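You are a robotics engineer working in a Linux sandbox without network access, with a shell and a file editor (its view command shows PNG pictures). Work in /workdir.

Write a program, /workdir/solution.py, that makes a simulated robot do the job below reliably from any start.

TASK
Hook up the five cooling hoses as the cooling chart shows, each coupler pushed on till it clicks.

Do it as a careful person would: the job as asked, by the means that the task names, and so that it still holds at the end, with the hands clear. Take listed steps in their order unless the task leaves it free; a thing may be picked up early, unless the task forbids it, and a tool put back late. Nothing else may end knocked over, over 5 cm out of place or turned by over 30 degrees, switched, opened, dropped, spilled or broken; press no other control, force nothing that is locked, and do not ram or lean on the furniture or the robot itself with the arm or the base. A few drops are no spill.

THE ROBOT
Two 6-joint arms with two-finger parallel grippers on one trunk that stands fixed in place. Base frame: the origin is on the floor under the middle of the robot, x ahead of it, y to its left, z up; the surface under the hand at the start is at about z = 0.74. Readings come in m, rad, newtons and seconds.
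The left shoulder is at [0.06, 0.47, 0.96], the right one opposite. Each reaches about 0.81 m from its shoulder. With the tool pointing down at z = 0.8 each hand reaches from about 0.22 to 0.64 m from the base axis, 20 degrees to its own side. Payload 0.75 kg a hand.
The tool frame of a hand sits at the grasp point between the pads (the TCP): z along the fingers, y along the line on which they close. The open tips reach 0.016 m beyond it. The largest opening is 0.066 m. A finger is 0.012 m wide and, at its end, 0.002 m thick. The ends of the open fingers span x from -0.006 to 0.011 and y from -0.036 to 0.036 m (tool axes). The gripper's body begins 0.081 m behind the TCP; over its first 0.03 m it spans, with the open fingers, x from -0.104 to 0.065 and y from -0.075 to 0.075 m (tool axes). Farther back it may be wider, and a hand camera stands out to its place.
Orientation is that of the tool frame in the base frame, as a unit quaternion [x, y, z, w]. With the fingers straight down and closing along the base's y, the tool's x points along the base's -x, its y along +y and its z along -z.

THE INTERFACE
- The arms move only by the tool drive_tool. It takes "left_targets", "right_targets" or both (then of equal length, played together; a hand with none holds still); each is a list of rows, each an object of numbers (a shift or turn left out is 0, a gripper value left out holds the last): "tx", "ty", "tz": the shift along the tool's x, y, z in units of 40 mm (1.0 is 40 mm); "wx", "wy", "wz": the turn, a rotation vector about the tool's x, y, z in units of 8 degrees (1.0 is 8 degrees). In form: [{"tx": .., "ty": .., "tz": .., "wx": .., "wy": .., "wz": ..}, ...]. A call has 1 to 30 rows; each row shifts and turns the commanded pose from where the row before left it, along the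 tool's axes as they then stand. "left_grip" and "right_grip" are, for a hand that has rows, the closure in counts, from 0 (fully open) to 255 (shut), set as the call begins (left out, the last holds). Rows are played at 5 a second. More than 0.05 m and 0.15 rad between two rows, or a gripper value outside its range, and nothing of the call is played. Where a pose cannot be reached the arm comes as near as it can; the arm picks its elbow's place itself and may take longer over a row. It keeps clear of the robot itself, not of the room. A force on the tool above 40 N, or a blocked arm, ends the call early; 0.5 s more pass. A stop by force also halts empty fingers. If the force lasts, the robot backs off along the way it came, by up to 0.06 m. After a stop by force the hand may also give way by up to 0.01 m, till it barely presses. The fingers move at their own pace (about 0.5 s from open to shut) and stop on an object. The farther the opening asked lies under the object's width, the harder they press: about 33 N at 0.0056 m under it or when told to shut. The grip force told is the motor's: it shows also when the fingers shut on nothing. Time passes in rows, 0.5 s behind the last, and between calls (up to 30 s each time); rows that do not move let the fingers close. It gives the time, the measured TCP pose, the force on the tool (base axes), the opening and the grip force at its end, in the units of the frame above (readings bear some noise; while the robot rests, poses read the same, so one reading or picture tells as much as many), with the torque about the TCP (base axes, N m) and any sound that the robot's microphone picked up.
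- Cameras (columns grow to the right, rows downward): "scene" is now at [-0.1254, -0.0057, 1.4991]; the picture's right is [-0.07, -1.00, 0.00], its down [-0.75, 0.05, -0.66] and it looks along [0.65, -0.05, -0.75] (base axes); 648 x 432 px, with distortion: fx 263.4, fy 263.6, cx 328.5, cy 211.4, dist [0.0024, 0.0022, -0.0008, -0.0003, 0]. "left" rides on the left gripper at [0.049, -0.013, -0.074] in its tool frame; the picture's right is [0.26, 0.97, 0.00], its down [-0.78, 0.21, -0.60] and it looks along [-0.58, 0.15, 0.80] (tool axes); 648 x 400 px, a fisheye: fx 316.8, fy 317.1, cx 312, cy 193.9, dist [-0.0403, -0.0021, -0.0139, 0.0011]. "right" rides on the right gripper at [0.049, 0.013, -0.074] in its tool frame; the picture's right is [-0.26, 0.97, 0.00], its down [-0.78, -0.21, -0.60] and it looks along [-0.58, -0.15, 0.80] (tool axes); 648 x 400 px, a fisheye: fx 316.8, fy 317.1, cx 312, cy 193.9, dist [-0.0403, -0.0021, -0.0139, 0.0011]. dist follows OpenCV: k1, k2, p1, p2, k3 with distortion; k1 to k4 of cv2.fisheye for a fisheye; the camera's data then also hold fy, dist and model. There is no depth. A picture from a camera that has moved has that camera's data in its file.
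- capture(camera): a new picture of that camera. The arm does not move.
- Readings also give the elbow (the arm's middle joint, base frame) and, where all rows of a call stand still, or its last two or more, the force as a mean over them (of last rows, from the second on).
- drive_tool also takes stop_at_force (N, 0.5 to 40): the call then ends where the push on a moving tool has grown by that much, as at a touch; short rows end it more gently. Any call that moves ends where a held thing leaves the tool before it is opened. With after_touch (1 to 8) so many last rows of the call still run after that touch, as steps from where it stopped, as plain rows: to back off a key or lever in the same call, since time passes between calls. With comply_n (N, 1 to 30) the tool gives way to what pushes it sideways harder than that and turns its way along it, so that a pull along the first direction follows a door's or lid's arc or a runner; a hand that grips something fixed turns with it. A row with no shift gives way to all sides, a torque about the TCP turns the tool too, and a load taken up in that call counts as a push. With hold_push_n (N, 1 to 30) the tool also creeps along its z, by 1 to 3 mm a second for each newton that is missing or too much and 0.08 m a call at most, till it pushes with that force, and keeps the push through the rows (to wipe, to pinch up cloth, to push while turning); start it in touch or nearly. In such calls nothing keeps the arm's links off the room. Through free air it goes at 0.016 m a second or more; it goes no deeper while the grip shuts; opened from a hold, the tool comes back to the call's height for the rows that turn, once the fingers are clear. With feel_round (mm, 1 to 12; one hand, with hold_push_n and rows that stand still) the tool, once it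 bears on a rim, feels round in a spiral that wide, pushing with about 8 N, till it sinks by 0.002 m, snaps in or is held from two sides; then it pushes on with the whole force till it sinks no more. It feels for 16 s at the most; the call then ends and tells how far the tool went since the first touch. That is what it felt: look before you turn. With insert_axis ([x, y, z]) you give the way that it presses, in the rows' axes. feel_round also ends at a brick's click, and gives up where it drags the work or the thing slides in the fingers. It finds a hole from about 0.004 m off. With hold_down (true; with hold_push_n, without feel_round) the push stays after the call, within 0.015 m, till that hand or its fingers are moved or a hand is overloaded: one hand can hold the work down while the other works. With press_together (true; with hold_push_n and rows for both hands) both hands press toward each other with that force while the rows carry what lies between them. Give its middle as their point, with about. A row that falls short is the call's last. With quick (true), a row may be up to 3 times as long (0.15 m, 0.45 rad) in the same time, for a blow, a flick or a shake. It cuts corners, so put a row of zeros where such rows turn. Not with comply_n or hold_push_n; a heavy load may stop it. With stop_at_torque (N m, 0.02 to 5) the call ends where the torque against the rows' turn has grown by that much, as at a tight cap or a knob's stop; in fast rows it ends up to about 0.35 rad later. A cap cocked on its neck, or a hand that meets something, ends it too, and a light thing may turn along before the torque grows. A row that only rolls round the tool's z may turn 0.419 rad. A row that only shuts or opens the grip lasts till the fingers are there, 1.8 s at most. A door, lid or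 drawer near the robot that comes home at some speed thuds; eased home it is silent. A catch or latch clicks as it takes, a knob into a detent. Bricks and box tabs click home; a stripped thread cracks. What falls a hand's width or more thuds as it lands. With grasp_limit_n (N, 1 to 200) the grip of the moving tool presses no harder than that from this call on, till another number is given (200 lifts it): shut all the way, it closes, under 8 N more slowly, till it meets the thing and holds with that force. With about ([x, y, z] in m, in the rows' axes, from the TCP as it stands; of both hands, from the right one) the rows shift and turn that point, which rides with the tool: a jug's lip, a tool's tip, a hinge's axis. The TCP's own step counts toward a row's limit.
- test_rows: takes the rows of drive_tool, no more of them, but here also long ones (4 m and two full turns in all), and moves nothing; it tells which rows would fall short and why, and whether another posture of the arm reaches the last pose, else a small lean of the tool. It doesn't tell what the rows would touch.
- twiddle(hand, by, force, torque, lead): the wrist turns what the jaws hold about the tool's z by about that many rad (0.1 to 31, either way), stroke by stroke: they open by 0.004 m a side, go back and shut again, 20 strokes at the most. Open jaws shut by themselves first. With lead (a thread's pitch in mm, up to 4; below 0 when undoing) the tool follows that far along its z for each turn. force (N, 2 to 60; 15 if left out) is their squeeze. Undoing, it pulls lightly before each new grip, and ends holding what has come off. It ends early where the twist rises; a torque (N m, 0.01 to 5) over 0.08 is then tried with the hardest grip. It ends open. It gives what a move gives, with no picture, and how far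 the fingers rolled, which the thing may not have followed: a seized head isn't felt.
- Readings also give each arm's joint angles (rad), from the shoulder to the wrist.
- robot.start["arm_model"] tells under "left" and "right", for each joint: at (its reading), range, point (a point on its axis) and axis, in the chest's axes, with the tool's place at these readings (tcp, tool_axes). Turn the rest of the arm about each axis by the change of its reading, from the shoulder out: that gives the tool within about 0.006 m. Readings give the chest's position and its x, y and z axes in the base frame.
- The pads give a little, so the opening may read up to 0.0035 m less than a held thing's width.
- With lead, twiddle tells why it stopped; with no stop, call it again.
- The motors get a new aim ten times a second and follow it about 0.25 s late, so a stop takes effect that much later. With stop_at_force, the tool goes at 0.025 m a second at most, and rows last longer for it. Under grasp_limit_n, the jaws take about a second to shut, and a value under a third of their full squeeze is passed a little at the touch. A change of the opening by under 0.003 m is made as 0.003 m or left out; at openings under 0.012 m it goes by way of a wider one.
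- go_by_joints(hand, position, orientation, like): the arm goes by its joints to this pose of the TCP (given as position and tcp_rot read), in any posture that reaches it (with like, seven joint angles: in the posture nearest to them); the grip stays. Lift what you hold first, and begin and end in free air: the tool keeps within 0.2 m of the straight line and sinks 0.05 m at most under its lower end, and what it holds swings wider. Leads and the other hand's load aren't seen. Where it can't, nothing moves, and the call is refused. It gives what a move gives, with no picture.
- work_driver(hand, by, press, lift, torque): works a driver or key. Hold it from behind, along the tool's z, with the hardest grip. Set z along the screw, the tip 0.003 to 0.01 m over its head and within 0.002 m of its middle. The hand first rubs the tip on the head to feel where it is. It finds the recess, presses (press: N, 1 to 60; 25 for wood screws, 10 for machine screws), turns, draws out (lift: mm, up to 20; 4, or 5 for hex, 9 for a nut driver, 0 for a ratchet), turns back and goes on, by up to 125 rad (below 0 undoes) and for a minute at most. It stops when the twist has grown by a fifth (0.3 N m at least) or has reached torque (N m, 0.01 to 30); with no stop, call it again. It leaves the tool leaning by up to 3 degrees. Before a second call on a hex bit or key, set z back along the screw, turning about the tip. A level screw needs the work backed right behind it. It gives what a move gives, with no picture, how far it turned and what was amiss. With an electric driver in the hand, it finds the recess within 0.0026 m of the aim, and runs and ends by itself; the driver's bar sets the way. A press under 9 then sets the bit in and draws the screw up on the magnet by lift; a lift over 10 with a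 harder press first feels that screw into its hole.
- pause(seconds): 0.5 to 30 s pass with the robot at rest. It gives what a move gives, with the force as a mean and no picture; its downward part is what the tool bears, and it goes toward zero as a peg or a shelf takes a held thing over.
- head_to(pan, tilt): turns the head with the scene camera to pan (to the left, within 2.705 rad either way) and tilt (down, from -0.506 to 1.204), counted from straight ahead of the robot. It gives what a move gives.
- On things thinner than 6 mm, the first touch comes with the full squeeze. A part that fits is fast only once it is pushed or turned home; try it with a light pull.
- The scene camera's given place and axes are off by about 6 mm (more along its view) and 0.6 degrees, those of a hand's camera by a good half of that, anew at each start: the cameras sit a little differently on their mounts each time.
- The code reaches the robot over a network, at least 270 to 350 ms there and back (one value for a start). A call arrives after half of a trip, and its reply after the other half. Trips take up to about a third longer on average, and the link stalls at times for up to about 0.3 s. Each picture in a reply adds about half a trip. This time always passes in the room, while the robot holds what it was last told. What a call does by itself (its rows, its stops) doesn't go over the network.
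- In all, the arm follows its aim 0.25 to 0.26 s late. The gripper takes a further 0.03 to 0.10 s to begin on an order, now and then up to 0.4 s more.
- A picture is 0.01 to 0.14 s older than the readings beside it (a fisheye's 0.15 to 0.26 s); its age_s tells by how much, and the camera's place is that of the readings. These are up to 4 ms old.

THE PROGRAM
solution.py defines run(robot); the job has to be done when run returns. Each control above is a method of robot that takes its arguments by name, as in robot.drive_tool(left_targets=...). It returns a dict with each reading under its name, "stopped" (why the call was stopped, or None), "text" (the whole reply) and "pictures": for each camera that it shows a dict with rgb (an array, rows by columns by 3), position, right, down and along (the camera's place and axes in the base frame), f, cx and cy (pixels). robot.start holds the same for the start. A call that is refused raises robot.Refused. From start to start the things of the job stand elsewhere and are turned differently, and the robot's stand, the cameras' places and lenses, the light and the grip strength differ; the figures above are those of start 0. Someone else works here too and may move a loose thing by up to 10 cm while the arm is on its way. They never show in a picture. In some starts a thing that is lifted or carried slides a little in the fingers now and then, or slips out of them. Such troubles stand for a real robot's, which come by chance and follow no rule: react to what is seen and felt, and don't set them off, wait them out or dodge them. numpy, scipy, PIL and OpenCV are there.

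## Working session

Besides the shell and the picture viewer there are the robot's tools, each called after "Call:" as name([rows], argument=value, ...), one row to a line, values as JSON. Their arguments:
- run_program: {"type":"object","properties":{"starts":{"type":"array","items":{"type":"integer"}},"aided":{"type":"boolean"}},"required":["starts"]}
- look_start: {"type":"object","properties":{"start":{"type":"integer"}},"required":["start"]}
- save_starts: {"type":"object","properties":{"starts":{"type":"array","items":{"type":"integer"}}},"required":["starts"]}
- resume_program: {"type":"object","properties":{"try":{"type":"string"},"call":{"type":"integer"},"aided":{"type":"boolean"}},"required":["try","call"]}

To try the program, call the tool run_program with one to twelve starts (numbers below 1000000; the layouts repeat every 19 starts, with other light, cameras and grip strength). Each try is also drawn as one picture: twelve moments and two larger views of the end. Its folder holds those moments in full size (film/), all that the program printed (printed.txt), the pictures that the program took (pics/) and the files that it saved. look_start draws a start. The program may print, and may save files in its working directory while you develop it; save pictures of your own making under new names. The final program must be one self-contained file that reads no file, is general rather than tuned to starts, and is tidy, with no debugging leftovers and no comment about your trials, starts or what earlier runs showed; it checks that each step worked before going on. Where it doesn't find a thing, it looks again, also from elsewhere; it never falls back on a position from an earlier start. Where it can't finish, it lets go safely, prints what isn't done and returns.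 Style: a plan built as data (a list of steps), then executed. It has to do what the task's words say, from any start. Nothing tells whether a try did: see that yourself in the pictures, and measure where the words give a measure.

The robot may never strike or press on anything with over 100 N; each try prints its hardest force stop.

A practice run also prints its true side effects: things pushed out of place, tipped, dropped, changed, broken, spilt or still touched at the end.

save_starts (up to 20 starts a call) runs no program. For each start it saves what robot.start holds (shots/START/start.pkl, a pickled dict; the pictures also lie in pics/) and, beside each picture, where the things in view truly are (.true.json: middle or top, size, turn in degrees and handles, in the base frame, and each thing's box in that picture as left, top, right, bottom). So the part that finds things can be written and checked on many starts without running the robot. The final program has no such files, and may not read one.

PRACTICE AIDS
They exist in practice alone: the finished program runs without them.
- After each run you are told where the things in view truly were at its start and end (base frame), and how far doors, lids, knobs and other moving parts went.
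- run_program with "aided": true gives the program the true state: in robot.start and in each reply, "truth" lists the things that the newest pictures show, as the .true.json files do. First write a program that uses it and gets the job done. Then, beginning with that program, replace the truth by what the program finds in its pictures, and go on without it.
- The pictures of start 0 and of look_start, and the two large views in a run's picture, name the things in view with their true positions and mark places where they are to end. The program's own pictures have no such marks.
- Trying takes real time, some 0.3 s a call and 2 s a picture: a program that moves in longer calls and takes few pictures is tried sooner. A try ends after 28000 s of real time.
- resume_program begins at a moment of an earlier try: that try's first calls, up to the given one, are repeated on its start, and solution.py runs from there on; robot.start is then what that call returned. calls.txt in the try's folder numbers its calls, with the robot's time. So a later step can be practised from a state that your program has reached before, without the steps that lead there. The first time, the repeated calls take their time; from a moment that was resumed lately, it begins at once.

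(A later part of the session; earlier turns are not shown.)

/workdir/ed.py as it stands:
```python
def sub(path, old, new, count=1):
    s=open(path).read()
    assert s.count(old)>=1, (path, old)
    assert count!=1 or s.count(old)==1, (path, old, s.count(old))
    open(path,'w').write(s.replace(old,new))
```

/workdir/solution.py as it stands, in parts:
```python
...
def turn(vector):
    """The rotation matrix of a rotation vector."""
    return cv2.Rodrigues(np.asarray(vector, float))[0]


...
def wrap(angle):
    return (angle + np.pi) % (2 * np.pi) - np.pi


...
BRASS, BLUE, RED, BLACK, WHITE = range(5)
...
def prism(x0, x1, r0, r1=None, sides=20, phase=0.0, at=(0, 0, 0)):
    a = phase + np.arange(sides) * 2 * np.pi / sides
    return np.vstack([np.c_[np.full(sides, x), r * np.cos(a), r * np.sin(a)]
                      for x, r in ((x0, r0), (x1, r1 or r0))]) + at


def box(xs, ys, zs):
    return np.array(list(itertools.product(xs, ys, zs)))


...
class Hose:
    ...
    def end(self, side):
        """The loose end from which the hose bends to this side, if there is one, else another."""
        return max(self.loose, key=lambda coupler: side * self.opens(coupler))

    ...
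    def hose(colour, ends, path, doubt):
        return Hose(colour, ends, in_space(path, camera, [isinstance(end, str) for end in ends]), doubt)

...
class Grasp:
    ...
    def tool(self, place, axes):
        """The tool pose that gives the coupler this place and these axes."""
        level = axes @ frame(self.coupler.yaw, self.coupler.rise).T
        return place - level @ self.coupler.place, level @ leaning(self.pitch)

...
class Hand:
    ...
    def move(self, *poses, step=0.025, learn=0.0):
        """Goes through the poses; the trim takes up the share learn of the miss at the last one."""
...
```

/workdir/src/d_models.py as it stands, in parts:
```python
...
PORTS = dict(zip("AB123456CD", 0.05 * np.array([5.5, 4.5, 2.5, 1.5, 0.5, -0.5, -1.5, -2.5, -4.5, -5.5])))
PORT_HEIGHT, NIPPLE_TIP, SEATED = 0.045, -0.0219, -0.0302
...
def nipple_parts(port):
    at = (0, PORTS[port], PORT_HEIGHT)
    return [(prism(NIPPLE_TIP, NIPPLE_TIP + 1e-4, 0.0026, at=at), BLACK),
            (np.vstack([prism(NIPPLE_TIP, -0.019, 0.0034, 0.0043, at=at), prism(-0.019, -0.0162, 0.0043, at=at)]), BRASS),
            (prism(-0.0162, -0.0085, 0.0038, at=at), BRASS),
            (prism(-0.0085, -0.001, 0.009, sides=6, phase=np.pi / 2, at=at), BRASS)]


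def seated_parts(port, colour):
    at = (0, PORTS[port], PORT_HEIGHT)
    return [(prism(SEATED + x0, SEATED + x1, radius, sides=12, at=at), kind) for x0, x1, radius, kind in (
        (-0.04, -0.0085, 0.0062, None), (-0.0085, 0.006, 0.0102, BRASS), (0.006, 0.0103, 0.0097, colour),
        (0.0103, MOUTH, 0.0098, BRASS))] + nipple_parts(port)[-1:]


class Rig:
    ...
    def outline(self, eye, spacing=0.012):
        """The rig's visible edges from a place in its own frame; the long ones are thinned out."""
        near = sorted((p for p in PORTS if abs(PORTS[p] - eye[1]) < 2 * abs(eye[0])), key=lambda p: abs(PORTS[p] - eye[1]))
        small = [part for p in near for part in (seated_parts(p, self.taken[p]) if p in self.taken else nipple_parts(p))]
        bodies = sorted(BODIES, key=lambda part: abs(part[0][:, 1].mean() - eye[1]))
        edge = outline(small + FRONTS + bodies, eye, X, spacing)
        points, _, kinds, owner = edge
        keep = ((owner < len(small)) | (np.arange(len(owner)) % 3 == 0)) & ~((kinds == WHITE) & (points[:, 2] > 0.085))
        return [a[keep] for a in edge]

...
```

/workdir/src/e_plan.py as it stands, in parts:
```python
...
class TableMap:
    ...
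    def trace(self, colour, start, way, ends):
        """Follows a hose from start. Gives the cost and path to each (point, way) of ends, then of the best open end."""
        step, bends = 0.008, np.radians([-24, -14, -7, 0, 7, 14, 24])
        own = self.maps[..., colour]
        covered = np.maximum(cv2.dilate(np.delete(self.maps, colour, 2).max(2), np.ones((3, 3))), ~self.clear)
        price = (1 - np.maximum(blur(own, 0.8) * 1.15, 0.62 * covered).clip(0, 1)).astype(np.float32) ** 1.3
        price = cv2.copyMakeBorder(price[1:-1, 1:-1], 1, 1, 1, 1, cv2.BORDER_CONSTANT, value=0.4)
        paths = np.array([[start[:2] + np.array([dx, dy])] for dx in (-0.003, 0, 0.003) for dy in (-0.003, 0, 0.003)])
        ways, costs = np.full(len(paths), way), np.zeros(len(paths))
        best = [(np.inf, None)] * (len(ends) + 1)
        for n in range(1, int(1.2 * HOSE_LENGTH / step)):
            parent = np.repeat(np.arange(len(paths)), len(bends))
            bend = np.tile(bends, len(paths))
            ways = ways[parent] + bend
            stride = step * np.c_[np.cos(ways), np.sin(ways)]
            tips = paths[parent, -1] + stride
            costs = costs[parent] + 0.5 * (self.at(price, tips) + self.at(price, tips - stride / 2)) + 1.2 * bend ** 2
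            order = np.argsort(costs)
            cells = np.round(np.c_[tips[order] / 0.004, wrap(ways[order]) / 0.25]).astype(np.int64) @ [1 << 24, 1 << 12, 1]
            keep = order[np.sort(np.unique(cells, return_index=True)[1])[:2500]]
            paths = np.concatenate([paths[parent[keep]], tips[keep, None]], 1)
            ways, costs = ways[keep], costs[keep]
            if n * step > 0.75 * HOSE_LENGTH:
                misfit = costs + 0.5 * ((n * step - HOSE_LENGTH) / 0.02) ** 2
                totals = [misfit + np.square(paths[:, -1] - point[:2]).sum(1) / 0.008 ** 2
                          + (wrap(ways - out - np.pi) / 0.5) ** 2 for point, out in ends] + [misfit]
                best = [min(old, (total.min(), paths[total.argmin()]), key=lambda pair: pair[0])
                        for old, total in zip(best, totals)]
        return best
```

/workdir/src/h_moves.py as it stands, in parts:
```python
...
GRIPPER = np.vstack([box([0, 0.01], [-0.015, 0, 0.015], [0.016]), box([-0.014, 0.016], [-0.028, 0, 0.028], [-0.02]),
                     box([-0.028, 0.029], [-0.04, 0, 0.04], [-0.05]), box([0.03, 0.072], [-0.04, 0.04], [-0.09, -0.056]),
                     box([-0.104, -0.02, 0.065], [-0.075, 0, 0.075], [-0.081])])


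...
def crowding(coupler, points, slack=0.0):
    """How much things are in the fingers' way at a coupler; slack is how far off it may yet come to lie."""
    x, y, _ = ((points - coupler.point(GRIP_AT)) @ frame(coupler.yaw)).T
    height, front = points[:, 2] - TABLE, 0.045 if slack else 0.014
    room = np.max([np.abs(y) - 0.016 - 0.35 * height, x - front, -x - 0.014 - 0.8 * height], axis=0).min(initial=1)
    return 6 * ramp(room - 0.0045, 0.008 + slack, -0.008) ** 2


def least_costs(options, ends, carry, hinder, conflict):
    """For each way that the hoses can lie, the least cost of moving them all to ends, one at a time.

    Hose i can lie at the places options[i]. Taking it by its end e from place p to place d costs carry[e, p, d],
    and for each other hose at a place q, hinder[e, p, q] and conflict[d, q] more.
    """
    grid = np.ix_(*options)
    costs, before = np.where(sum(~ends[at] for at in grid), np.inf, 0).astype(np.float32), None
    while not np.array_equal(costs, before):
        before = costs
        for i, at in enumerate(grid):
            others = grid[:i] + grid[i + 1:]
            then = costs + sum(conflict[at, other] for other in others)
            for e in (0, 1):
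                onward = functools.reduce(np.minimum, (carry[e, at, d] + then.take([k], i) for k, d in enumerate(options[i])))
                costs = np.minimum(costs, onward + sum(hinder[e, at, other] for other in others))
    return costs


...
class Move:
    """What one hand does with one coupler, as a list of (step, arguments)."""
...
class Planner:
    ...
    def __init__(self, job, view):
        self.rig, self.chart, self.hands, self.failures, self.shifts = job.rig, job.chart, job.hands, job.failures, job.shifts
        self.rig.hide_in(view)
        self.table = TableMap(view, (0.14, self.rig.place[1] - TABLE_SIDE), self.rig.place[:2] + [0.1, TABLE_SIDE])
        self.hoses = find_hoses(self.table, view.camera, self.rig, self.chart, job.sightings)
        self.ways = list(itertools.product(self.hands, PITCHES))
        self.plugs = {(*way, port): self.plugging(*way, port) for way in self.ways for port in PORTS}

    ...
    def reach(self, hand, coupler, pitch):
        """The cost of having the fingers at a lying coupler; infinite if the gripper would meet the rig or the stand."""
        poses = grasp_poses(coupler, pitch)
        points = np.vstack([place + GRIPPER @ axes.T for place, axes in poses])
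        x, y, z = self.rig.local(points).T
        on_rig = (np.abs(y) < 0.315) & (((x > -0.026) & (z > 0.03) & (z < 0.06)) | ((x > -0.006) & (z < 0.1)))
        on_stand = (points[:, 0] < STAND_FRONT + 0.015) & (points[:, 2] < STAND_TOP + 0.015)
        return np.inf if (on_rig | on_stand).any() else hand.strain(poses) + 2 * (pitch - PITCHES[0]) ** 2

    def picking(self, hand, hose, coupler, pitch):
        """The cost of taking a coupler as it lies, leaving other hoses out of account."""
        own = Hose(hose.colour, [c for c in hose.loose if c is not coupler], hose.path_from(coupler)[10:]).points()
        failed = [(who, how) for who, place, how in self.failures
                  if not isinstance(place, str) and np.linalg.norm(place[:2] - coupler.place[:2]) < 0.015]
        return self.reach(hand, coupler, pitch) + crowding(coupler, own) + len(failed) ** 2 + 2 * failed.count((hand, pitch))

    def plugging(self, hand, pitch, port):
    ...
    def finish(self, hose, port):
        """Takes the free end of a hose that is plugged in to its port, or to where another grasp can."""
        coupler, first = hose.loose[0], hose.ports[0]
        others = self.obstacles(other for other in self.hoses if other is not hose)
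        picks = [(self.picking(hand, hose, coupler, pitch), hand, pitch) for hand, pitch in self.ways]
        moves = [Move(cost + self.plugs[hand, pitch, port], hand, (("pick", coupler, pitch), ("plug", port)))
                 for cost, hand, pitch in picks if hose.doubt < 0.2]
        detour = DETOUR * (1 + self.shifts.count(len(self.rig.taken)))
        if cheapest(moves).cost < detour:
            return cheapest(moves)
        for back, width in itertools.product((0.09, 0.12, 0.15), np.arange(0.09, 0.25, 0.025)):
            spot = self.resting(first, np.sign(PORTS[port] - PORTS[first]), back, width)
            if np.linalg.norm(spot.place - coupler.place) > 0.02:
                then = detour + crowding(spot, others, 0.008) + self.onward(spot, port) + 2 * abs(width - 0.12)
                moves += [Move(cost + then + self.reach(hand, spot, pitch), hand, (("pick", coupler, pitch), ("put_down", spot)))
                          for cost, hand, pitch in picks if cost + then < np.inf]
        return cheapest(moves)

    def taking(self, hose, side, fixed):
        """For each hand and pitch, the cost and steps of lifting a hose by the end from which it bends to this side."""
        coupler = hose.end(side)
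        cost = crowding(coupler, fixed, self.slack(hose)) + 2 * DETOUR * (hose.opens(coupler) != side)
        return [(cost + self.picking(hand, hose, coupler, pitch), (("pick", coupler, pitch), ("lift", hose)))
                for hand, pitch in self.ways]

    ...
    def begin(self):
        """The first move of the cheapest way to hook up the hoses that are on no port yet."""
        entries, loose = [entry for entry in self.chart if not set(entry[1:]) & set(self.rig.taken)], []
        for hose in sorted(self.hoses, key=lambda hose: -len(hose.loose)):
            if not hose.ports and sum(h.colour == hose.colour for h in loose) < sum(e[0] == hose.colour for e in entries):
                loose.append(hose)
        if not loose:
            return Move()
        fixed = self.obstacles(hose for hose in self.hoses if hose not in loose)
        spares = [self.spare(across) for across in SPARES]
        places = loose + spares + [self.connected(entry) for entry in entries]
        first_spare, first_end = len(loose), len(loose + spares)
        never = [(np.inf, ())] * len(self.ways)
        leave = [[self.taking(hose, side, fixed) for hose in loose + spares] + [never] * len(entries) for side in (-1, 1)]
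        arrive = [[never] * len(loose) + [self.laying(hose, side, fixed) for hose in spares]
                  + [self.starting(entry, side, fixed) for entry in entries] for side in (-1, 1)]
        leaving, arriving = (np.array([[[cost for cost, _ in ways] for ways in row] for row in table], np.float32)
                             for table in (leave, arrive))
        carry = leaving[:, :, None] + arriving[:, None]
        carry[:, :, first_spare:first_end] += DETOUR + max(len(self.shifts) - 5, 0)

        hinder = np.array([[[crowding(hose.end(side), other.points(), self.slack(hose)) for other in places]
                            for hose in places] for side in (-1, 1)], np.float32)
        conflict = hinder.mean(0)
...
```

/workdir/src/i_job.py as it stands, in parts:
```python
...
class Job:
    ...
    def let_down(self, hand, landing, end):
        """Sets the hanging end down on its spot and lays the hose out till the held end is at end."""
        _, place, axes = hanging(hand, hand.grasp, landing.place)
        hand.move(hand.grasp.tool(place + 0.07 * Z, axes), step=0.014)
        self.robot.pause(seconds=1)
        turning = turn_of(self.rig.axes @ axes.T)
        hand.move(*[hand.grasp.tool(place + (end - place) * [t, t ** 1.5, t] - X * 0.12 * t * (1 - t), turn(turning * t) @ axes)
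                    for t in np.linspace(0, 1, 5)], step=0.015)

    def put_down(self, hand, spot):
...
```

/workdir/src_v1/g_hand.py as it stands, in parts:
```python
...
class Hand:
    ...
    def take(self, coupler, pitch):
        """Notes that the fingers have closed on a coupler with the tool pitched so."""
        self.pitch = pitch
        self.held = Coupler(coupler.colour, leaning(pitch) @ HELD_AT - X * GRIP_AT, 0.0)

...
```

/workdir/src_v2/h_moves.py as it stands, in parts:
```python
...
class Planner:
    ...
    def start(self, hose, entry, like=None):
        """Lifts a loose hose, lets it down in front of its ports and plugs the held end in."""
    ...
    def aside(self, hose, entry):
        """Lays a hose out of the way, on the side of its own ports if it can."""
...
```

```bash
cd /workdir && cat > /tmp/e6.py <<'EOF'
from ed import sub
d='src/d_models.py'
sub(d,'''    return [(prism(NIPPLE_TIP, NIPPLE_TIP + 1e-4, 0.0026, at=at), BLACK),
            (np.vstack([prism(NIPPLE_TIP, -0.019, 0.0034, 0.0043, at=at), prism(-0.019, -0.0162, 0.0043, at=at)]), BRASS),
''','''    head = np.vstack([prism(NIPPLE_TIP, -0.019, 0.0034, 0.0043, at=at), prism(-0.019, -0.0162, 0.0043, at=at)])
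    return [(prism(NIPPLE_TIP, NIPPLE_TIP + 1e-4, 0.0026, at=at), BLACK), (head, BRASS),
''')
sub(d,'''        near = sorted((p for p in PORTS if abs(PORTS[p] - eye[1]) < 2 * abs(eye[0])), key=lambda p: abs(PORTS[p] - eye[1]))
        small = [part for p in near for part in (seated_parts(p, self.taken[p]) if p in self.taken else nipple_parts(p))]
''','''        aside = {p: abs(y - eye[1]) for p, y in PORTS.items()}
        small = [part for p in sorted(aside, key=aside.get) if aside[p] < 2 * abs(eye[0])
                 for part in (seated_parts(p, self.taken[p]) if p in self.taken else nipple_parts(p))]
''')
e='src/e_plan.py'
sub(e,'''        """Follows a hose from start. Gives the cost and path to each (point, way) of ends, then of the best open end."""''','''        """Follows a hose from start. Gives the cost and path to each (point, way) of ends, then to an open end."""''')
sub(e,'''            cells = np.round(np.c_[tips[order] / 0.004, wrap(ways[order]) / 0.25]).astype(np.int64) @ [1 << 24, 1 << 12, 1]
            keep = order[np.sort(np.unique(cells, return_index=True)[1])[:2500]]
''','''            cells = np.round(np.c_[tips[order] / 0.004, wrap(ways[order]) / 0.25]).astype(np.int64)
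            keep = order[np.sort(np.unique(cells @ [1 << 24, 1 << 12, 1], return_index=True)[1])[:2500]]
''')
h='src/h_moves.py'
sub(h,'''                     box([-0.028, 0.029], [-0.04, 0, 0.04], [-0.05]), box([0.03, 0.072], [-0.04, 0.04], [-0.09, -0.056]),
''','''                     box([-0.028, 0.029], [-0.04, 0, 0.04], [-0.05]),
                     box([0.03, 0.072], [-0.04, 0.04], [-0.09, -0.056]),
''')
sub(h,'''                onward = functools.reduce(np.minimum, (carry[e, at, d] + then.take([k], i) for k, d in enumerate(options[i])))
''','''                ways = (carry[e, at, d] + then.take([k], i) for k, d in enumerate(options[i]))
                onward = functools.reduce(np.minimum, ways)
''')
sub(h,'''        self.rig, self.chart, self.hands, self.failures, self.shifts = job.rig, job.chart, job.hands, job.failures, job.shifts
''','''        self.rig, self.chart, self.hands = job.rig, job.chart, job.hands
        self.failures, self.shifts = job.failures, job.shifts
''')
sub(h,'''"""The cost of having the fingers at a lying coupler; infinite if the gripper would meet the rig or the stand."""''','''"""The cost of having the fingers at a lying coupler; infinite if the gripper would meet rig or stand."""''')
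sub(h,'''        return self.reach(hand, coupler, pitch) + crowding(coupler, own) + len(failed) ** 2 + 2 * failed.count((hand, pitch))
''','''        mistrust = len(failed) ** 2 + 2 * failed.count((hand, pitch))
        return self.reach(hand, coupler, pitch) + crowding(coupler, own) + mistrust
''')
sub(h,'''                moves += [Move(cost + then + self.reach(hand, spot, pitch), hand, (("pick", coupler, pitch), ("put_down", spot)))
''','''                moves += [Move(cost + then + self.reach(hand, spot, pitch), hand,
                               (("pick", coupler, pitch), ("put_down", spot)))
''')
sub(h,'''            if not hose.ports and sum(h.colour == hose.colour for h in loose) < sum(e[0] == hose.colour for e in entries):
''','''            wanted = sum(entry[0] == hose.colour for entry in entries)
            if not hose.ports and sum(other.colour == hose.colour for other in loose) < wanted:
''')
sub(h,'''        leave = [[self.taking(hose, side, fixed) for hose in loose + spares] + [never] * len(entries) for side in (-1, 1)]
''','''        leave = [[self.taking(hose, side, fixed) for hose in loose + spares] + [never] * len(entries)
                 for side in (-1, 1)]
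''')
j='src/i_job.py'
sub(j,'''        hand.move(*[hand.grasp.tool(place + (end - place) * [t, t ** 1.5, t] - X * 0.12 * t * (1 - t), turn(turning * t) @ axes)
                    for t in np.linspace(0, 1, 5)], step=0.015)
''','''        way = [(place + (end - place) * [t, t ** 1.5, t] - X * 0.12 * t * (1 - t), turn(turning * t) @ axes)
               for t in np.linspace(0, 1, 5)]
        hand.move(*[hand.grasp.tool(*pose) for pose in way], step=0.015)
''')
EOF
python3 /tmp/e6.py && ./build.sh final && awk 'length>120{print FILENAME": "FNR": "length}' solution.py; timeout 300 python3 t_plan.py "[13]" | cut -c1-250; timeout 250 python3 t_recog.py runs/028_start67 runs/028_start59 | cut -c1-200; rm -rf src_v5; cp -r src src_v5
```

```text
1699 solution.py
== 13 [0.559 0.096] b[(418,451,-20),(381,349,-20)] b[(431,149,-6),(417,42,-6)] k[(508,-234,-33),(474,-296,-18)] r[(390,200,-15),(372,109,-11)] r[(457,-44,27),(507,-140,27)]
   12 [r1>46:29.2] 3l20:25.4 Al20:0.2 Bl15:20.9 1l15:0.8 [k-33>-8:17.4] 2l20:8.3 5l20:0.3 6r20:8.4 Cr20:0.0 4l15:9.1 Dr20:0.5
runs/028_start67 67  old [ 0.429 -0.177  0.749] 0.44 2 new (array([ 0.424, -0.17 ,  0.765]), np.float64(0.81)) [] -0.65
28 1
```

Call:
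run_program(starts=[100,101,102,103,104,105,106,107,108,109,110,111])

```text
start 100: the program ran to its end; ended at 913 s after 478 calls; force stops 0; side effects: none; picture: runs/030_start100/film.png
truly, at the start (base frame, m): blue hose middle [0.411, 0.326, 0.746]; blue hose coupler middle [0.537, 0.307, 0.75], turned -124.0 degrees; blue hose coupler middle [0.477, 0.217, 0.75], turned -124.0 degrees; blue hose middle [0.37, -0.109, 0.746]; blue hose coupler middle [0.497, -0.093, 0.75], turned -109.0 degrees; blue hose coupler middle [0.461, -0.195, 0.75], turned -107.0 degrees; black hose middle [0.283, -0.32, 0.746]; black hose coupler middle [0.408, -0.303, 0.75], turned -107.0 degrees; black hose coupler middle [0.376, -0.406, 0.75], turned -107.0 degrees; red hose middle [0.313, 0.094, 0.746]; red hose coupler middle [0.423, 0.157, 0.75], turned -86.0 degrees; red hose coupler middle [0.431, 0.049, 0.75], turned -86.0 degrees; red hose middle [0.322, -0.174, 0.749]; red hose coupler middle [0.445, -0.143, 0.75], turned -101.0 degrees; red hose coupler middle [0.423, -0.249, 0.75], turned -102.0 degrees
truly, at the end (base frame, m): blue hose middle [0.425, 0.1, 0.776]; blue hose coupler middle [0.526, 0.225, 0.785], turned -90.0 degrees; blue hose coupler middle [0.526, -0.025, 0.786], turned -91.0 degrees; blue hose middle [0.414, 0.124, 0.766]; blue hose coupler middle [0.526, 0.175, 0.785], turned -90.0 degrees; blue hose coupler middle [0.526, 0.075, 0.786], turned -90.0 degrees; black hose middle [0.416, -0.049, 0.765]; black hose coupler middle [0.526, 0.025, 0.785], turned -90.0 degrees; black hose coupler middle [0.526, -0.125, 0.785], turned -90.0 degrees; red hose middle [0.425, -0.201, 0.776]; red hose coupler middle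 [0.526, -0.075, 0.785], turned -89.0 degrees; red hose coupler middle [0.526, -0.325, 0.785], turned -90.0 degrees; red hose middle [0.414, -0.224, 0.765]; red hose coupler middle [0.526, -0.175, 0.785], turned -90.0 degrees; red hose coupler middle [0.526, -0.275, 0.785], turned -90.0 degrees
pick: the coupler slipped or caught on something
pick: the coupler slipped or caught on something
All five hoses are hooked up as the chart shows.

start 101: the program ran to its end; ended at 935 s after 498 calls; force stops 0; side effects: none; picture: runs/030_start101/film.png
truly, at the start (base frame, m): blue hose middle [0.263, 0.192, 0.749]; blue hose coupler middle [0.375, 0.247, 0.75], turned -87.0 degrees; blue hose coupler middle [0.38, 0.154, 0.751], turned -84.0 degrees; blue hose middle [0.357, -0.083, 0.75]; blue hose coupler middle [0.447, 0.001, 0.75], turned -75.0 degrees; blue hose coupler middle [0.486, -0.1, 0.75], turned -74.0 degrees; black hose middle [0.365, -0.392, 0.746]; black hose coupler middle [0.458, -0.305, 0.75], turned -72.0 degrees; black hose coupler middle [0.491, -0.408, 0.75], turned -72.0 degrees; red hose middle [0.359, 0.175, 0.746]; red hose coupler middle [0.483, 0.204, 0.75], turned -102.0 degrees; red hose coupler middle [0.459, 0.099, 0.75], turned -100.0 degrees; red hose middle [0.368, -0.093, 0.746]; red hose coupler middle [0.494, -0.046, 0.75], turned -91.0 degrees; red hose coupler middle [0.468, -0.16, 0.75], turned -93.0 degrees
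truly, at the end (base frame, m): blue hose middle [0.426, 0.099, 0.77]; blue hose coupler middle [0.526, 0.225, 0.785], turned -89.0 degrees; blue hose coupler middle [0.526, -0.025, 0.785], turned -91.0 degrees; blue hose middle [0.412, 0.127, 0.775]; blue hose coupler middle [0.526, 0.175, 0.785], turned -90.0 degrees; blue hose coupler middle [0.526, 0.075, 0.785], turned -90.0 degrees; black hose middle [0.416, -0.051, 0.764]; black hose coupler middle [0.526, 0.025, 0.785], turned -90.0 degrees; black hose coupler middle [0.526, -0.125, 0.785], turned -90.0 degrees; red hose middle [0.425, -0.2, 0.776]; red hose coupler middle [0.526, -0.075, 0.785], turned -90.0 degrees; red hose coupler middle [0.526, -0.325, 0.786], turned -91.0 degrees; red hose middle [0.413, -0.225, 0.768]; red hose coupler middle [0.526, -0.175, 0.785], turned -90.0 degrees; red hose coupler middle [0.526, -0.275, 0.786], turned -90.0 degrees
pick: the coupler isn't where it lay
pick: the coupler isn't where it lay
pick: the coupler isn't where it lay
pick: the coupler isn't where it lay
pick: the coupler isn't where it lay
All five hoses are hooked up as the chart shows.

start 102: the program ran to its end; ended at 795 s after 423 calls; force stops 0; side effects: none; picture: runs/030_start102/film.png
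truly, at the start (base frame, m): blue hose middle [0.433, 0.334, 0.746]; blue hose coupler middle [0.559, 0.329, 0.75], turned -117.0 degrees; blue hose coupler middle [0.509, 0.233, 0.75], turned -117.0 degrees; blue hose middle [0.396, -0.18, 0.746]; blue hose coupler middle [0.513, -0.133, 0.75], turned -94.0 degrees; blue hose coupler middle [0.507, -0.241, 0.75], turned -94.0 degrees; black hose middle [0.328, -0.327, 0.746]; black hose coupler middle [0.433, -0.257, 0.75], turned -82.0 degrees; black hose coupler middle [0.449, -0.364, 0.75], turned -82.0 degrees; red hose middle [0.375, 0.0, 0.746]; red hose coupler middle [0.449, 0.102, 0.75], turned -61.0 degrees; red hose coupler middle [0.501, 0.007, 0.75], turned -61.0 degrees; red hose middle [0.286, -0.141, 0.749]; red hose coupler middle [0.398, -0.106, 0.75], turned -102.0 degrees; red hose coupler middle [0.4, -0.2, 0.751], turned -95.0 degrees
truly, at the end (base frame, m): blue hose middle [0.413, 0.076, 0.77]; blue hose coupler middle [0.526, 0.125, 0.785], turned -90.0 degrees; blue hose coupler middle [0.526, 0.025, 0.785], turned -91.0 degrees; blue hose middle [0.428, 0.049, 0.765]; blue hose coupler middle [0.526, 0.175, 0.785], turned -89.0 degrees; blue hose coupler middle [0.526, -0.075, 0.785], turned -91.0 degrees; black hose middle [0.416, -0.098, 0.765]; black hose coupler middle [0.526, -0.025, 0.785], turned -90.0 degrees; black hose coupler middle [0.526, -0.175, 0.785], turned -90.0 degrees; red hose middle [0.412, -0.278, 0.773]; red hose coupler middle [0.526, -0.225, 0.786], turned -89.0 degrees; red hose coupler middle [0.526, -0.325, 0.785], turned -89.0 degrees; red hose middle [0.426, -0.25, 0.77]; red hose coupler middle [0.526, -0.125, 0.785], turned -89.0 degrees; red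 hose coupler middle [0.526, -0.375, 0.785], turned -91.0 degrees
All five hoses are hooked up as the chart shows.

start 103: the program ran to its end; ended at 994 s after 507 calls; force stops 2, the hardest at 40 N; side effects: none; picture: runs/030_start103/film.png
truly, at the start (base frame, m): blue hose middle [0.4, 0.4, 0.746]; blue hose coupler middle [0.516, 0.453, 0.75], turned -91.0 degrees; blue hose coupler middle [0.514, 0.345, 0.75], turned -91.0 degrees; blue hose middle [0.398, 0.052, 0.746]; blue hose coupler middle [0.51, 0.112, 0.75], turned -87.0 degrees; blue hose coupler middle [0.515, 0.004, 0.75], turned -87.0 degrees; black hose middle [0.38, -0.164, 0.746]; black hose coupler middle [0.498, -0.112, 0.75], turned -90.0 degrees; black hose coupler middle [0.491, -0.219, 0.75], turned -91.0 degrees; red hose middle [0.377, 0.231, 0.746]; red hose coupler middle [0.49, 0.288, 0.75], turned -89.0 degrees; red hose coupler middle [0.492, 0.18, 0.75], turned -89.0 degrees; red hose middle [0.372, -0.151, 0.749]; red hose coupler middle [0.453, -0.061, 0.75], turned -69.0 degrees; red hose coupler middle [0.503, -0.155, 0.75], turned -70.0 degrees
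truly, at the end (base frame, m): blue hose middle [0.426, 0.199, 0.771]; blue hose coupler middle [0.526, 0.325, 0.785], turned -89.0 degrees; blue hose coupler middle [0.526, 0.075, 0.785], turned -91.0 degrees; blue hose middle [0.412, 0.226, 0.774]; blue hose coupler middle [0.526, 0.275, 0.786], turned -90.0 degrees; blue hose coupler middle [0.526, 0.175, 0.785], turned -90.0 degrees; black hose middle [0.416, 0.049, 0.764]; black hose coupler middle [0.526, 0.125, 0.785], turned -90.0 degrees; black hose coupler middle [0.526, -0.025, 0.785], turned -90.0 degrees; red hose middle [0.426, -0.098, 0.771]; red hose coupler middle [0.526, 0.025, 0.785], turned -89.0 degrees; red hose coupler middle [0.526, -0.225, 0.785], turned -92.0 degrees; red hose middle [0.412, -0.128, 0.775]; red hose coupler middle [0.526, -0.075, 0.785], turned -89.0 degrees; red hose coupler middle [0.526, -0.175, 0.785], turned -90.0 degrees
pick: the coupler slipped or caught on something
All five hoses are hooked up as the chart shows.

start 104: the program ran to its end; ended at 810 s after 430 calls; force stops 0; side effects: none; picture: runs/030_start104/film.png
truly, at the start (base frame, m): blue hose middle [0.364, 0.36, 0.746]; blue hose coupler middle [0.488, 0.384, 0.75], turned -104.0 degrees; blue hose coupler middle [0.462, 0.28, 0.75], turned -104.0 degrees; blue hose middle [0.291, -0.135, 0.749]; blue hose coupler middle [0.409, -0.102, 0.75], turned -100.0 degrees; blue hose coupler middle [0.4, -0.201, 0.75], turned -98.0 degrees; black hose middle [0.306, -0.371, 0.746]; black hose coupler middle [0.431, -0.355, 0.75], turned -108.0 degrees; black hose coupler middle [0.398, -0.457, 0.75], turned -108.0 degrees; red hose middle [0.326, 0.106, 0.746]; red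 hose coupler middle [0.435, 0.17, 0.75], turned -85.0 degrees; red hose coupler middle [0.444, 0.062, 0.75], turned -85.0 degrees; red hose middle [0.274, -0.198, 0.746]; red hose coupler middle [0.392, -0.154, 0.75], turned -95.0 degrees; red hose coupler middle [0.383, -0.262, 0.75], turned -95.0 degrees
truly, at the end (base frame, m): blue hose middle [0.362, 0.127, 0.776]; blue hose coupler middle [0.476, 0.175, 0.786], turned -90.0 degrees; blue hose coupler middle [0.476, 0.075, 0.785], turned -90.0 degrees; blue hose middle [0.376, 0.099, 0.773]; blue hose coupler middle [0.476, 0.225, 0.785], turned -89.0 degrees; blue hose coupler middle [0.476, -0.025, 0.785], turned -91.0 degrees; black hose middle [0.365, -0.05, 0.768]; black hose coupler middle [0.476, 0.025, 0.785], turned -89.0 degrees; black hose coupler middle [0.476, -0.125, 0.785], turned -90.0 degrees; red hose middle [0.363, -0.227, 0.769]; red hose coupler middle [0.476, -0.175, 0.785], turned -90.0 degrees; red hose coupler middle [0.476, -0.275, 0.785], turned -89.0 degrees; red hose middle [0.377, -0.2, 0.766]; red hose coupler middle [0.476, -0.075, 0.785], turned -89.0 degrees; red hose coupler middle [0.476, -0.325, 0.785], turned -91.0 degrees
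All five hoses are hooked up as the chart shows.

start 105: the program ran to its end; ended at 948 s after 496 calls; force stops 1, the hardest at 40 N; side effects: none; picture: runs/030_start105/film.png
truly, at the start (base frame, m): blue hose middle [0.347, 0.234, 0.746]; blue hose coupler middle [0.452, 0.305, 0.75], turned -81.0 degrees; blue hose coupler middle [0.468, 0.198, 0.75], turned -81.0 degrees; blue hose middle [0.399, 0.043, 0.746]; blue hose coupler middle [0.514, 0.096, 0.75], turned -91.0 degrees; blue hose coupler middle [0.512, -0.012, 0.75], turned -91.0 degrees; black hose middle [0.442, -0.319, 0.746]; black hose coupler middle [0.565, -0.289, 0.75], turned -102.0 degrees; black hose coupler middle [0.544, -0.395, 0.75], turned -102.0 degrees; red hose middle [0.273, 0.095, 0.749]; red hose coupler middle [0.369, 0.166, 0.75], turned -83.0 degrees; red hose coupler middle [0.401, 0.069, 0.751], turned -80.0 degrees; red hose middle [0.377, -0.124, 0.746]; red hose coupler middle [0.494, -0.075, 0.75], turned -92.0 degrees; red hose coupler middle [0.489, -0.183, 0.75], turned -92.0 degrees
truly, at the end (base frame, m): blue hose middle [0.426, 0.2, 0.771]; blue hose coupler middle [0.526, 0.325, 0.785], turned -89.0 degrees; blue hose coupler middle [0.526, 0.075, 0.785], turned -91.0 degrees; blue hose middle [0.412, 0.226, 0.775]; blue hose coupler middle [0.526, 0.275, 0.785], turned -90.0 degrees; blue hose coupler middle [0.526, 0.175, 0.786], turned -90.0 degrees; black hose middle [0.416, 0.048, 0.764]; black hose coupler middle [0.526, 0.125, 0.785], turned -89.0 degrees; black hose coupler middle [0.526, -0.025, 0.785], turned -90.0 degrees; red hose middle [0.412, -0.126, 0.775]; red hose coupler middle [0.526, -0.075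, 0.785], turned -91.0 degrees; red hose coupler middle [0.526, -0.175, 0.786], turned -90.0 degrees; red hose middle [0.426, -0.099, 0.772]; red hose coupler middle [0.526, 0.024, 0.785], turned -89.0 degrees; red hose coupler middle [0.526, -0.225, 0.785], turned -91.0 degrees
All five hoses are hooked up as the chart shows.

start 106: the program ran to its end; ended at 988 s after 510 calls; force stops 0; side effects: none; picture: runs/030_start106/film.png
truly, at the start (base frame, m): blue hose middle [0.325, 0.357, 0.746]; blue hose coupler middle [0.425, 0.435, 0.75], turned -77.0 degrees; blue hose coupler middle [0.449, 0.329, 0.75], turned -77.0 degrees; blue hose middle [0.339, 0.056, 0.746]; blue hose coupler middle [0.456, 0.104, 0.75], turned -93.0 degrees; blue hose coupler middle [0.45, -0.004, 0.75], turned -93.0 degrees; black hose middle [0.349, -0.321, 0.746]; black hose coupler middle [0.439, -0.233, 0.75], turned -71.0 degrees; black hose coupler middle [0.474, -0.335, 0.75], turned -71.0 degrees; red hose middle [0.36, 0.184, 0.746]; red hose coupler middle [0.466, 0.254, 0.75], turned -82.0 degrees; red hose coupler middle [0.481, 0.147, 0.75], turned -82.0 degrees; red hose middle [0.305, -0.073, 0.746]; red hose coupler middle [0.43, -0.054, 0.75], turned -106.0 degrees; red hose coupler middle [0.4, -0.157, 0.75], turned -106.0 degrees
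truly, at the end (base frame, m): blue hose middle [0.426, 0.199, 0.771]; blue hose coupler middle [0.525, 0.325, 0.785], turned -89.0 degrees; blue hose coupler middle [0.526, 0.076, 0.785], turned -91.0 degrees; blue hose middle [0.412, 0.228, 0.775]; blue hose coupler middle [0.526, 0.275, 0.785], turned -90.0 degrees; blue hose coupler middle [0.526, 0.175, 0.785], turned -91.0 degrees; black hose middle [0.416, 0.051, 0.764]; black hose coupler middle [0.526, 0.125, 0.785], turned -90.0 degrees; black hose coupler middle [0.526, -0.025, 0.785], turned -90.0 degrees; red hose middle [0.426, -0.099, 0.771]; red hose coupler middle [0.526, 0.025, 0.785], turned -90.0 degrees; red hose coupler middle [0.526, -0.224, 0.785], turned -91.0 degrees; red hose middle [0.412, -0.126, 0.775]; red hose coupler middle [0.526, -0.074, 0.785], turned -91.0 degrees; red hose coupler middle [0.526, -0.175, 0.786], turned -90.0 degrees
All five hoses are hooked up as the chart shows.

start 107: the program ran to its end; ended at 818 s after 424 calls; force stops 0; side effects: none; picture: runs/030_start107/film.png
truly, at the start (base frame, m): blue hose middle [0.445, 0.33, 0.746]; blue hose coupler middle [0.57, 0.31, 0.75], turned -124.0 degrees; blue hose coupler middle [0.509, 0.221, 0.75], turned -124.0 degrees; blue hose middle [0.374, -0.103, 0.75]; blue hose coupler middle [0.495, -0.1, 0.75], turned -109.0 degrees; blue hose coupler middle [0.459, -0.202, 0.75], turned -109.0 degrees; black hose middle [0.268, -0.361, 0.746]; black hose coupler middle [0.384, -0.312, 0.75], turned -92.0 degrees; black hose coupler middle [0.38, -0.42, 0.75], turned -92.0 degrees; red hose middle [0.382, 0.024, 0.746]; red hose coupler middle [0.501, 0.065, 0.75], turned -96.0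 degrees; red hose coupler middle [0.489, -0.042, 0.75], turned -96.0 degrees; red hose middle [0.255, -0.081, 0.745]; red hose coupler middle [0.38, -0.063, 0.75], turned -107.0 degrees; red hose coupler middle [0.348, -0.166, 0.75], turned -107.0 degrees
truly, at the end (base frame, m): blue hose middle [0.427, 0.1, 0.767]; blue hose coupler middle [0.526, 0.225, 0.785], turned -90.0 degrees; blue hose coupler middle [0.526, -0.024, 0.785], turned -92.0 degrees; blue hose middle [0.413, 0.137, 0.771]; blue hose coupler middle [0.526, 0.175, 0.785], turned -90.0 degrees; blue hose coupler middle [0.526, 0.075, 0.785], turned -90.0 degrees; black hose middle [0.415, -0.049, 0.769]; black hose coupler middle [0.526, 0.025, 0.785], turned -89.0 degrees; black hose coupler middle [0.526, -0.125, 0.785], turned -89.0 degrees; red hose middle [0.425, -0.2, 0.776]; red hose coupler middle [0.526, -0.075, 0.785], turned -90.0 degrees; red hose coupler middle [0.526, -0.325, 0.785], turned -90.0 degrees; red hose middle [0.414, -0.224, 0.766]; red hose coupler middle [0.526, -0.175, 0.785], turned -90.0 degrees; red hose coupler middle [0.526, -0.275, 0.785], turned -90.0 degrees
All five hoses are hooked up as the chart shows.

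start 108: the program ran to its end; ended at 871 s after 447 calls; force stops 1, the hardest at 40 N; side effects: none; picture: runs/030_start108/film.png
truly, at the start (base frame, m): blue hose middle [0.292, 0.438, 0.746]; blue hose coupler middle [0.418, 0.451, 0.75], turned -110.0 degrees; blue hose coupler middle [0.381, 0.349, 0.75], turned -110.0 degrees; blue hose middle [0.311, 0.11, 0.746]; blue hose coupler middle [0.431, 0.149, 0.75], turned -97.0 degrees; blue hose coupler middle [0.417, 0.042, 0.75], turned -97.0 degrees; black hose middle [0.389, -0.214, 0.751]; black hose coupler middle [0.508, -0.234, 0.751], turned -123.0 degrees; black hose coupler middle [0.474, -0.296, 0.75], turned -109.0 degrees; red hose middle [0.27, 0.181, 0.749]; red hose coupler middle [0.39, 0.2, 0.75], turned -106.0 degrees; red hose coupler middle [0.372, 0.109, 0.75], turned -101.0 degrees; red hose middle [0.382, -0.147, 0.746]; red hose coupler middle [0.457, -0.044, 0.75], turned -62.0 degrees; red hose coupler middle [0.507, -0.14, 0.75], turned -62.0 degrees
truly, at the end (base frame, m): blue hose middle [0.425, 0.25, 0.775]; blue hose coupler middle [0.526, 0.375, 0.785], turned -90.0 degrees; blue hose coupler middle [0.526, 0.125, 0.785], turned -90.0 degrees; blue hose middle [0.414, 0.275, 0.765]; blue hose coupler middle [0.526, 0.325, 0.785], turned -90.0 degrees; blue hose coupler middle [0.526, 0.225, 0.785], turned -90.0 degrees; black hose middle [0.416, 0.099, 0.764]; black hose coupler middle [0.526, 0.175, 0.785], turned -90.0 degrees; black hose coupler middle [0.526, 0.025, 0.785], turned -90.0 degrees; red hose middle [0.426, -0.049, 0.772]; red hose coupler middle [0.526, 0.075, 0.785], turned -89.0 degrees; red hose coupler middle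 [0.526, -0.174, 0.785], turned -91.0 degrees; red hose middle [0.412, -0.077, 0.775]; red hose coupler middle [0.526, -0.025, 0.785], turned -89.0 degrees; red hose coupler middle [0.526, -0.125, 0.785], turned -91.0 degrees
All five hoses are hooked up as the chart shows.

start 109: the program ran to its end; ended at 1032 s after 507 calls; force stops 0; side effects: none; picture: runs/030_start109/film.png
truly, at the start (base frame, m): blue hose middle [0.373, 0.421, 0.746]; blue hose coupler middle [0.5, 0.418, 0.75], turned -117.0 degrees; blue hose coupler middle [0.451, 0.322, 0.75], turned -117.0 degrees; blue hose middle [0.356, 0.048, 0.746]; blue hose coupler middle [0.469, 0.105, 0.75], turned -89.0 degrees; blue hose coupler middle [0.472, -0.004, 0.75], turned -89.0 degrees; black hose middle [0.367, -0.308, 0.746]; black hose coupler middle [0.468, -0.233, 0.75], turned -79.0 degrees; black hose coupler middle [0.489, -0.339, 0.75], turned -79.0 degrees; red hose middle [0.332, 0.205, 0.746]; red hose coupler middle [0.44, 0.27, 0.75], turned -84.0 degrees; red hose coupler middle [0.451, 0.163, 0.75], turned -84.0 degrees; red hose middle [0.365, -0.114, 0.746]; red hose coupler middle [0.485, -0.075, 0.75], turned -98.0 degrees; red hose coupler middle [0.471, -0.182, 0.75], turned -98.0 degrees
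truly, at the end (base frame, m): blue hose middle [0.426, 0.199, 0.771]; blue hose coupler middle [0.526, 0.325, 0.785], turned -89.0 degrees; blue hose coupler middle [0.526, 0.075, 0.785], turned -91.0 degrees; blue hose middle [0.412, 0.228, 0.774]; blue hose coupler middle [0.526, 0.275, 0.785], turned -90.0 degrees; blue hose coupler middle [0.526, 0.175, 0.785], turned -91.0 degrees; black hose middle [0.416, 0.049, 0.764]; black hose coupler middle [0.526, 0.125, 0.785], turned -90.0 degrees; black hose coupler middle [0.526, -0.025, 0.785], turned -90.0 degrees; red hose middle [0.412, -0.127, 0.776]; red hose coupler middle [0.526, -0.075, 0.785], turned -91.0 degrees; red hose coupler middle [0.525, -0.175, 0.786], turned -90.0 degrees; red hose middle [0.426, -0.099, 0.772]; red hose coupler middle [0.526, 0.025, 0.785], turned -89.0 degrees; red hose coupler middle [0.526, -0.225, 0.785], turned -91.0 degrees
All five hoses are hooked up as the chart shows.

start 110: the program ran to its end; ended at 751 s after 405 calls; force stops 0; side effects: none; picture: runs/030_start110/film.png
truly, at the start (base frame, m): blue hose middle [0.344, 0.247, 0.746]; blue hose coupler middle [0.456, 0.306, 0.75], turned -88.0 degrees; blue hose coupler middle [0.46, 0.198, 0.75], turned -88.0 degrees; blue hose middle [0.315, -0.129, 0.746]; blue hose coupler middle [0.409, -0.045, 0.75], turned -74.0 degrees; blue hose coupler middle [0.44, -0.149, 0.75], turned -74.0 degrees; black hose middle [0.299, -0.293, 0.746]; black hose coupler middle [0.414, -0.242, 0.75], turned -91.0 degrees; black hose coupler middle [0.412, -0.35, 0.75], turned -91.0 degrees; red hose middle [0.379, 0.04, 0.746]; red hose coupler middle [0.499, 0.08, 0.75], turned -97.0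 degrees; red hose coupler middle [0.486, -0.027, 0.75], turned -97.0 degrees; red hose middle [0.385, -0.292, 0.777]; red hose coupler middle [0.502, -0.26, 0.75], turned -104.0 degrees; red hose coupler middle [0.476, -0.365, 0.75], turned -103.0 degrees
truly, at the end (base frame, m): blue hose middle [0.413, 0.075, 0.767]; blue hose coupler middle [0.526, 0.125, 0.785], turned -90.0 degrees; blue hose coupler middle [0.526, 0.025, 0.785], turned -89.0 degrees; blue hose middle [0.428, 0.05, 0.764]; blue hose coupler middle [0.526, 0.175, 0.785], turned -90.0 degrees; blue hose coupler middle [0.526, -0.075, 0.785], turned -91.0 degrees; black hose middle [0.415, -0.099, 0.768]; black hose coupler middle [0.526, -0.025, 0.785], turned -90.0 degrees; black hose coupler middle [0.526, -0.175, 0.785], turned -90.0 degrees; red hose middle [0.411, -0.278, 0.783]; red hose coupler middle [0.526, -0.225, 0.784], turned -91.0 degrees; red hose coupler middle [0.525, -0.325, 0.786], turned -90.0 degrees; red hose middle [0.43, -0.259, 0.78]; red hose coupler middle [0.526, -0.126, 0.785], turned -88.0 degrees; red hose coupler middle [0.526, -0.375, 0.785], turned -90.0 degrees
All five hoses are hooked up as the chart shows.

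start 111: the program ran to its end; ended at 893 s after 464 calls; force stops 1, the hardest at 40 N; side effects: none; picture: runs/030_start111/film.png
truly, at the start (base frame, m): blue hose middle [0.391, 0.296, 0.749]; blue hose coupler middle [0.499, 0.353, 0.75], turned -90.0 degrees; blue hose coupler middle [0.512, 0.256, 0.75], turned -85.0 degrees; blue hose middle [0.336, 0.205, 0.751]; blue hose coupler middle [0.426, 0.325, 0.753], turned -58.0 degrees; blue hose coupler middle [0.458, 0.14, 0.75], turned -88.0 degrees; black hose middle [0.315, -0.098, 0.746]; black hose coupler middle [0.438, -0.053, 0.75], turned -99.0 degrees; black hose coupler middle [0.421, -0.159, 0.75], turned -99.0 degrees; red hose middle [0.305, 0.241, 0.749]; red hose coupler middle [0.413, 0.297, 0.75], turned -89.0 degrees; red hose coupler middle [0.424, 0.193, 0.75], turned -90.0 degrees; red hose middle [0.256, 0.052, 0.745]; red hose coupler middle [0.381, 0.071, 0.75], turned -106.0 degrees; red hose coupler middle [0.35, -0.032, 0.75], turned -107.0 degrees
truly, at the end (base frame, m): blue hose middle [0.412, 0.276, 0.772]; blue hose coupler middle [0.526, 0.325, 0.786], turned -90.0 degrees; blue hose coupler middle [0.526, 0.225, 0.786], turned -91.0 degrees; blue hose middle [0.427, 0.25, 0.766]; blue hose coupler middle [0.526, 0.375, 0.785], turned -89.0 degrees; blue hose coupler middle [0.526, 0.125, 0.785], turned -91.0 degrees; black hose middle [0.416, 0.092, 0.767]; black hose coupler middle [0.526, 0.175, 0.785], turned -90.0 degrees; black hose coupler middle [0.526, 0.025, 0.785], turned -90.0 degrees; red hose middle [0.426, -0.05, 0.772]; red hose coupler middle [0.526, 0.075, 0.785], turned -89.0 degrees; red hose coupler middle [0.526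, -0.175, 0.785], turned -91.0 degrees; red hose middle [0.412, -0.077, 0.775]; red hose coupler middle [0.526, -0.025, 0.785], turned -90.0 degrees; red hose coupler middle [0.526, -0.125, 0.785], turned -90.0 degrees
All five hoses are hooked up as the chart shows.
```

```bash
cd /workdir && cp solution.py final_v5.py; ls runs/030_start101/pics | grep png | tr '\n' ' ' | cut -c1-1800; cat runs/030_start101/printed.txt
```

```text
000_left.png 000_right.png 000_scene.png 005_scene.png 008_left.png 013_left.png 019_right.png 023_right.png 027_scene.png 030_left.png 032_left.png 056_scene.png 059_right.png 061_right.png 074_right.png 076_right.png 102_scene.png 104_right.png 111_scene.png 113_right.png 120_scene.png 122_right.png 129_scene.png 131_right.png 138_scene.png 140_right.png 147_scene.png 149_right.png 151_right.png 169_scene.png 171_right.png 173_right.png 180_right.png 182_right.png 208_scene.png 210_right.png 212_right.png 224_right.png 227_right.png 249_scene.png 251_right.png 253_right.png 267_scene.png 269_left.png 271_left.png 277_left.png 279_left.png 302_scene.png 304_left.png 306_left.png 324_scene.png 326_right.png 328_right.png 339_right.png 341_right.png 363_scene.png 365_right.png 367_right.png 373_right.png 375_right.png 398_scene.png 400_left.png 402_left.png 414_left.png 416_left.png 438_scene.png 440_left.png 442_left.png 448_left.png 450_left.png 471_scene.png 473_left.png 475_left.png 485_left.png 487_left.png 508_scene.png 510_left.png 512_left.png 518_left.png 520_left.png 543_scene.png 
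pick: the coupler isn't where it lay
pick: the coupler isn't where it lay
pick: the coupler isn't where it lay
pick: the coupler isn't where it lay
pick: the coupler isn't where it lay
All five hoses are hooked up as the chart shows.
```

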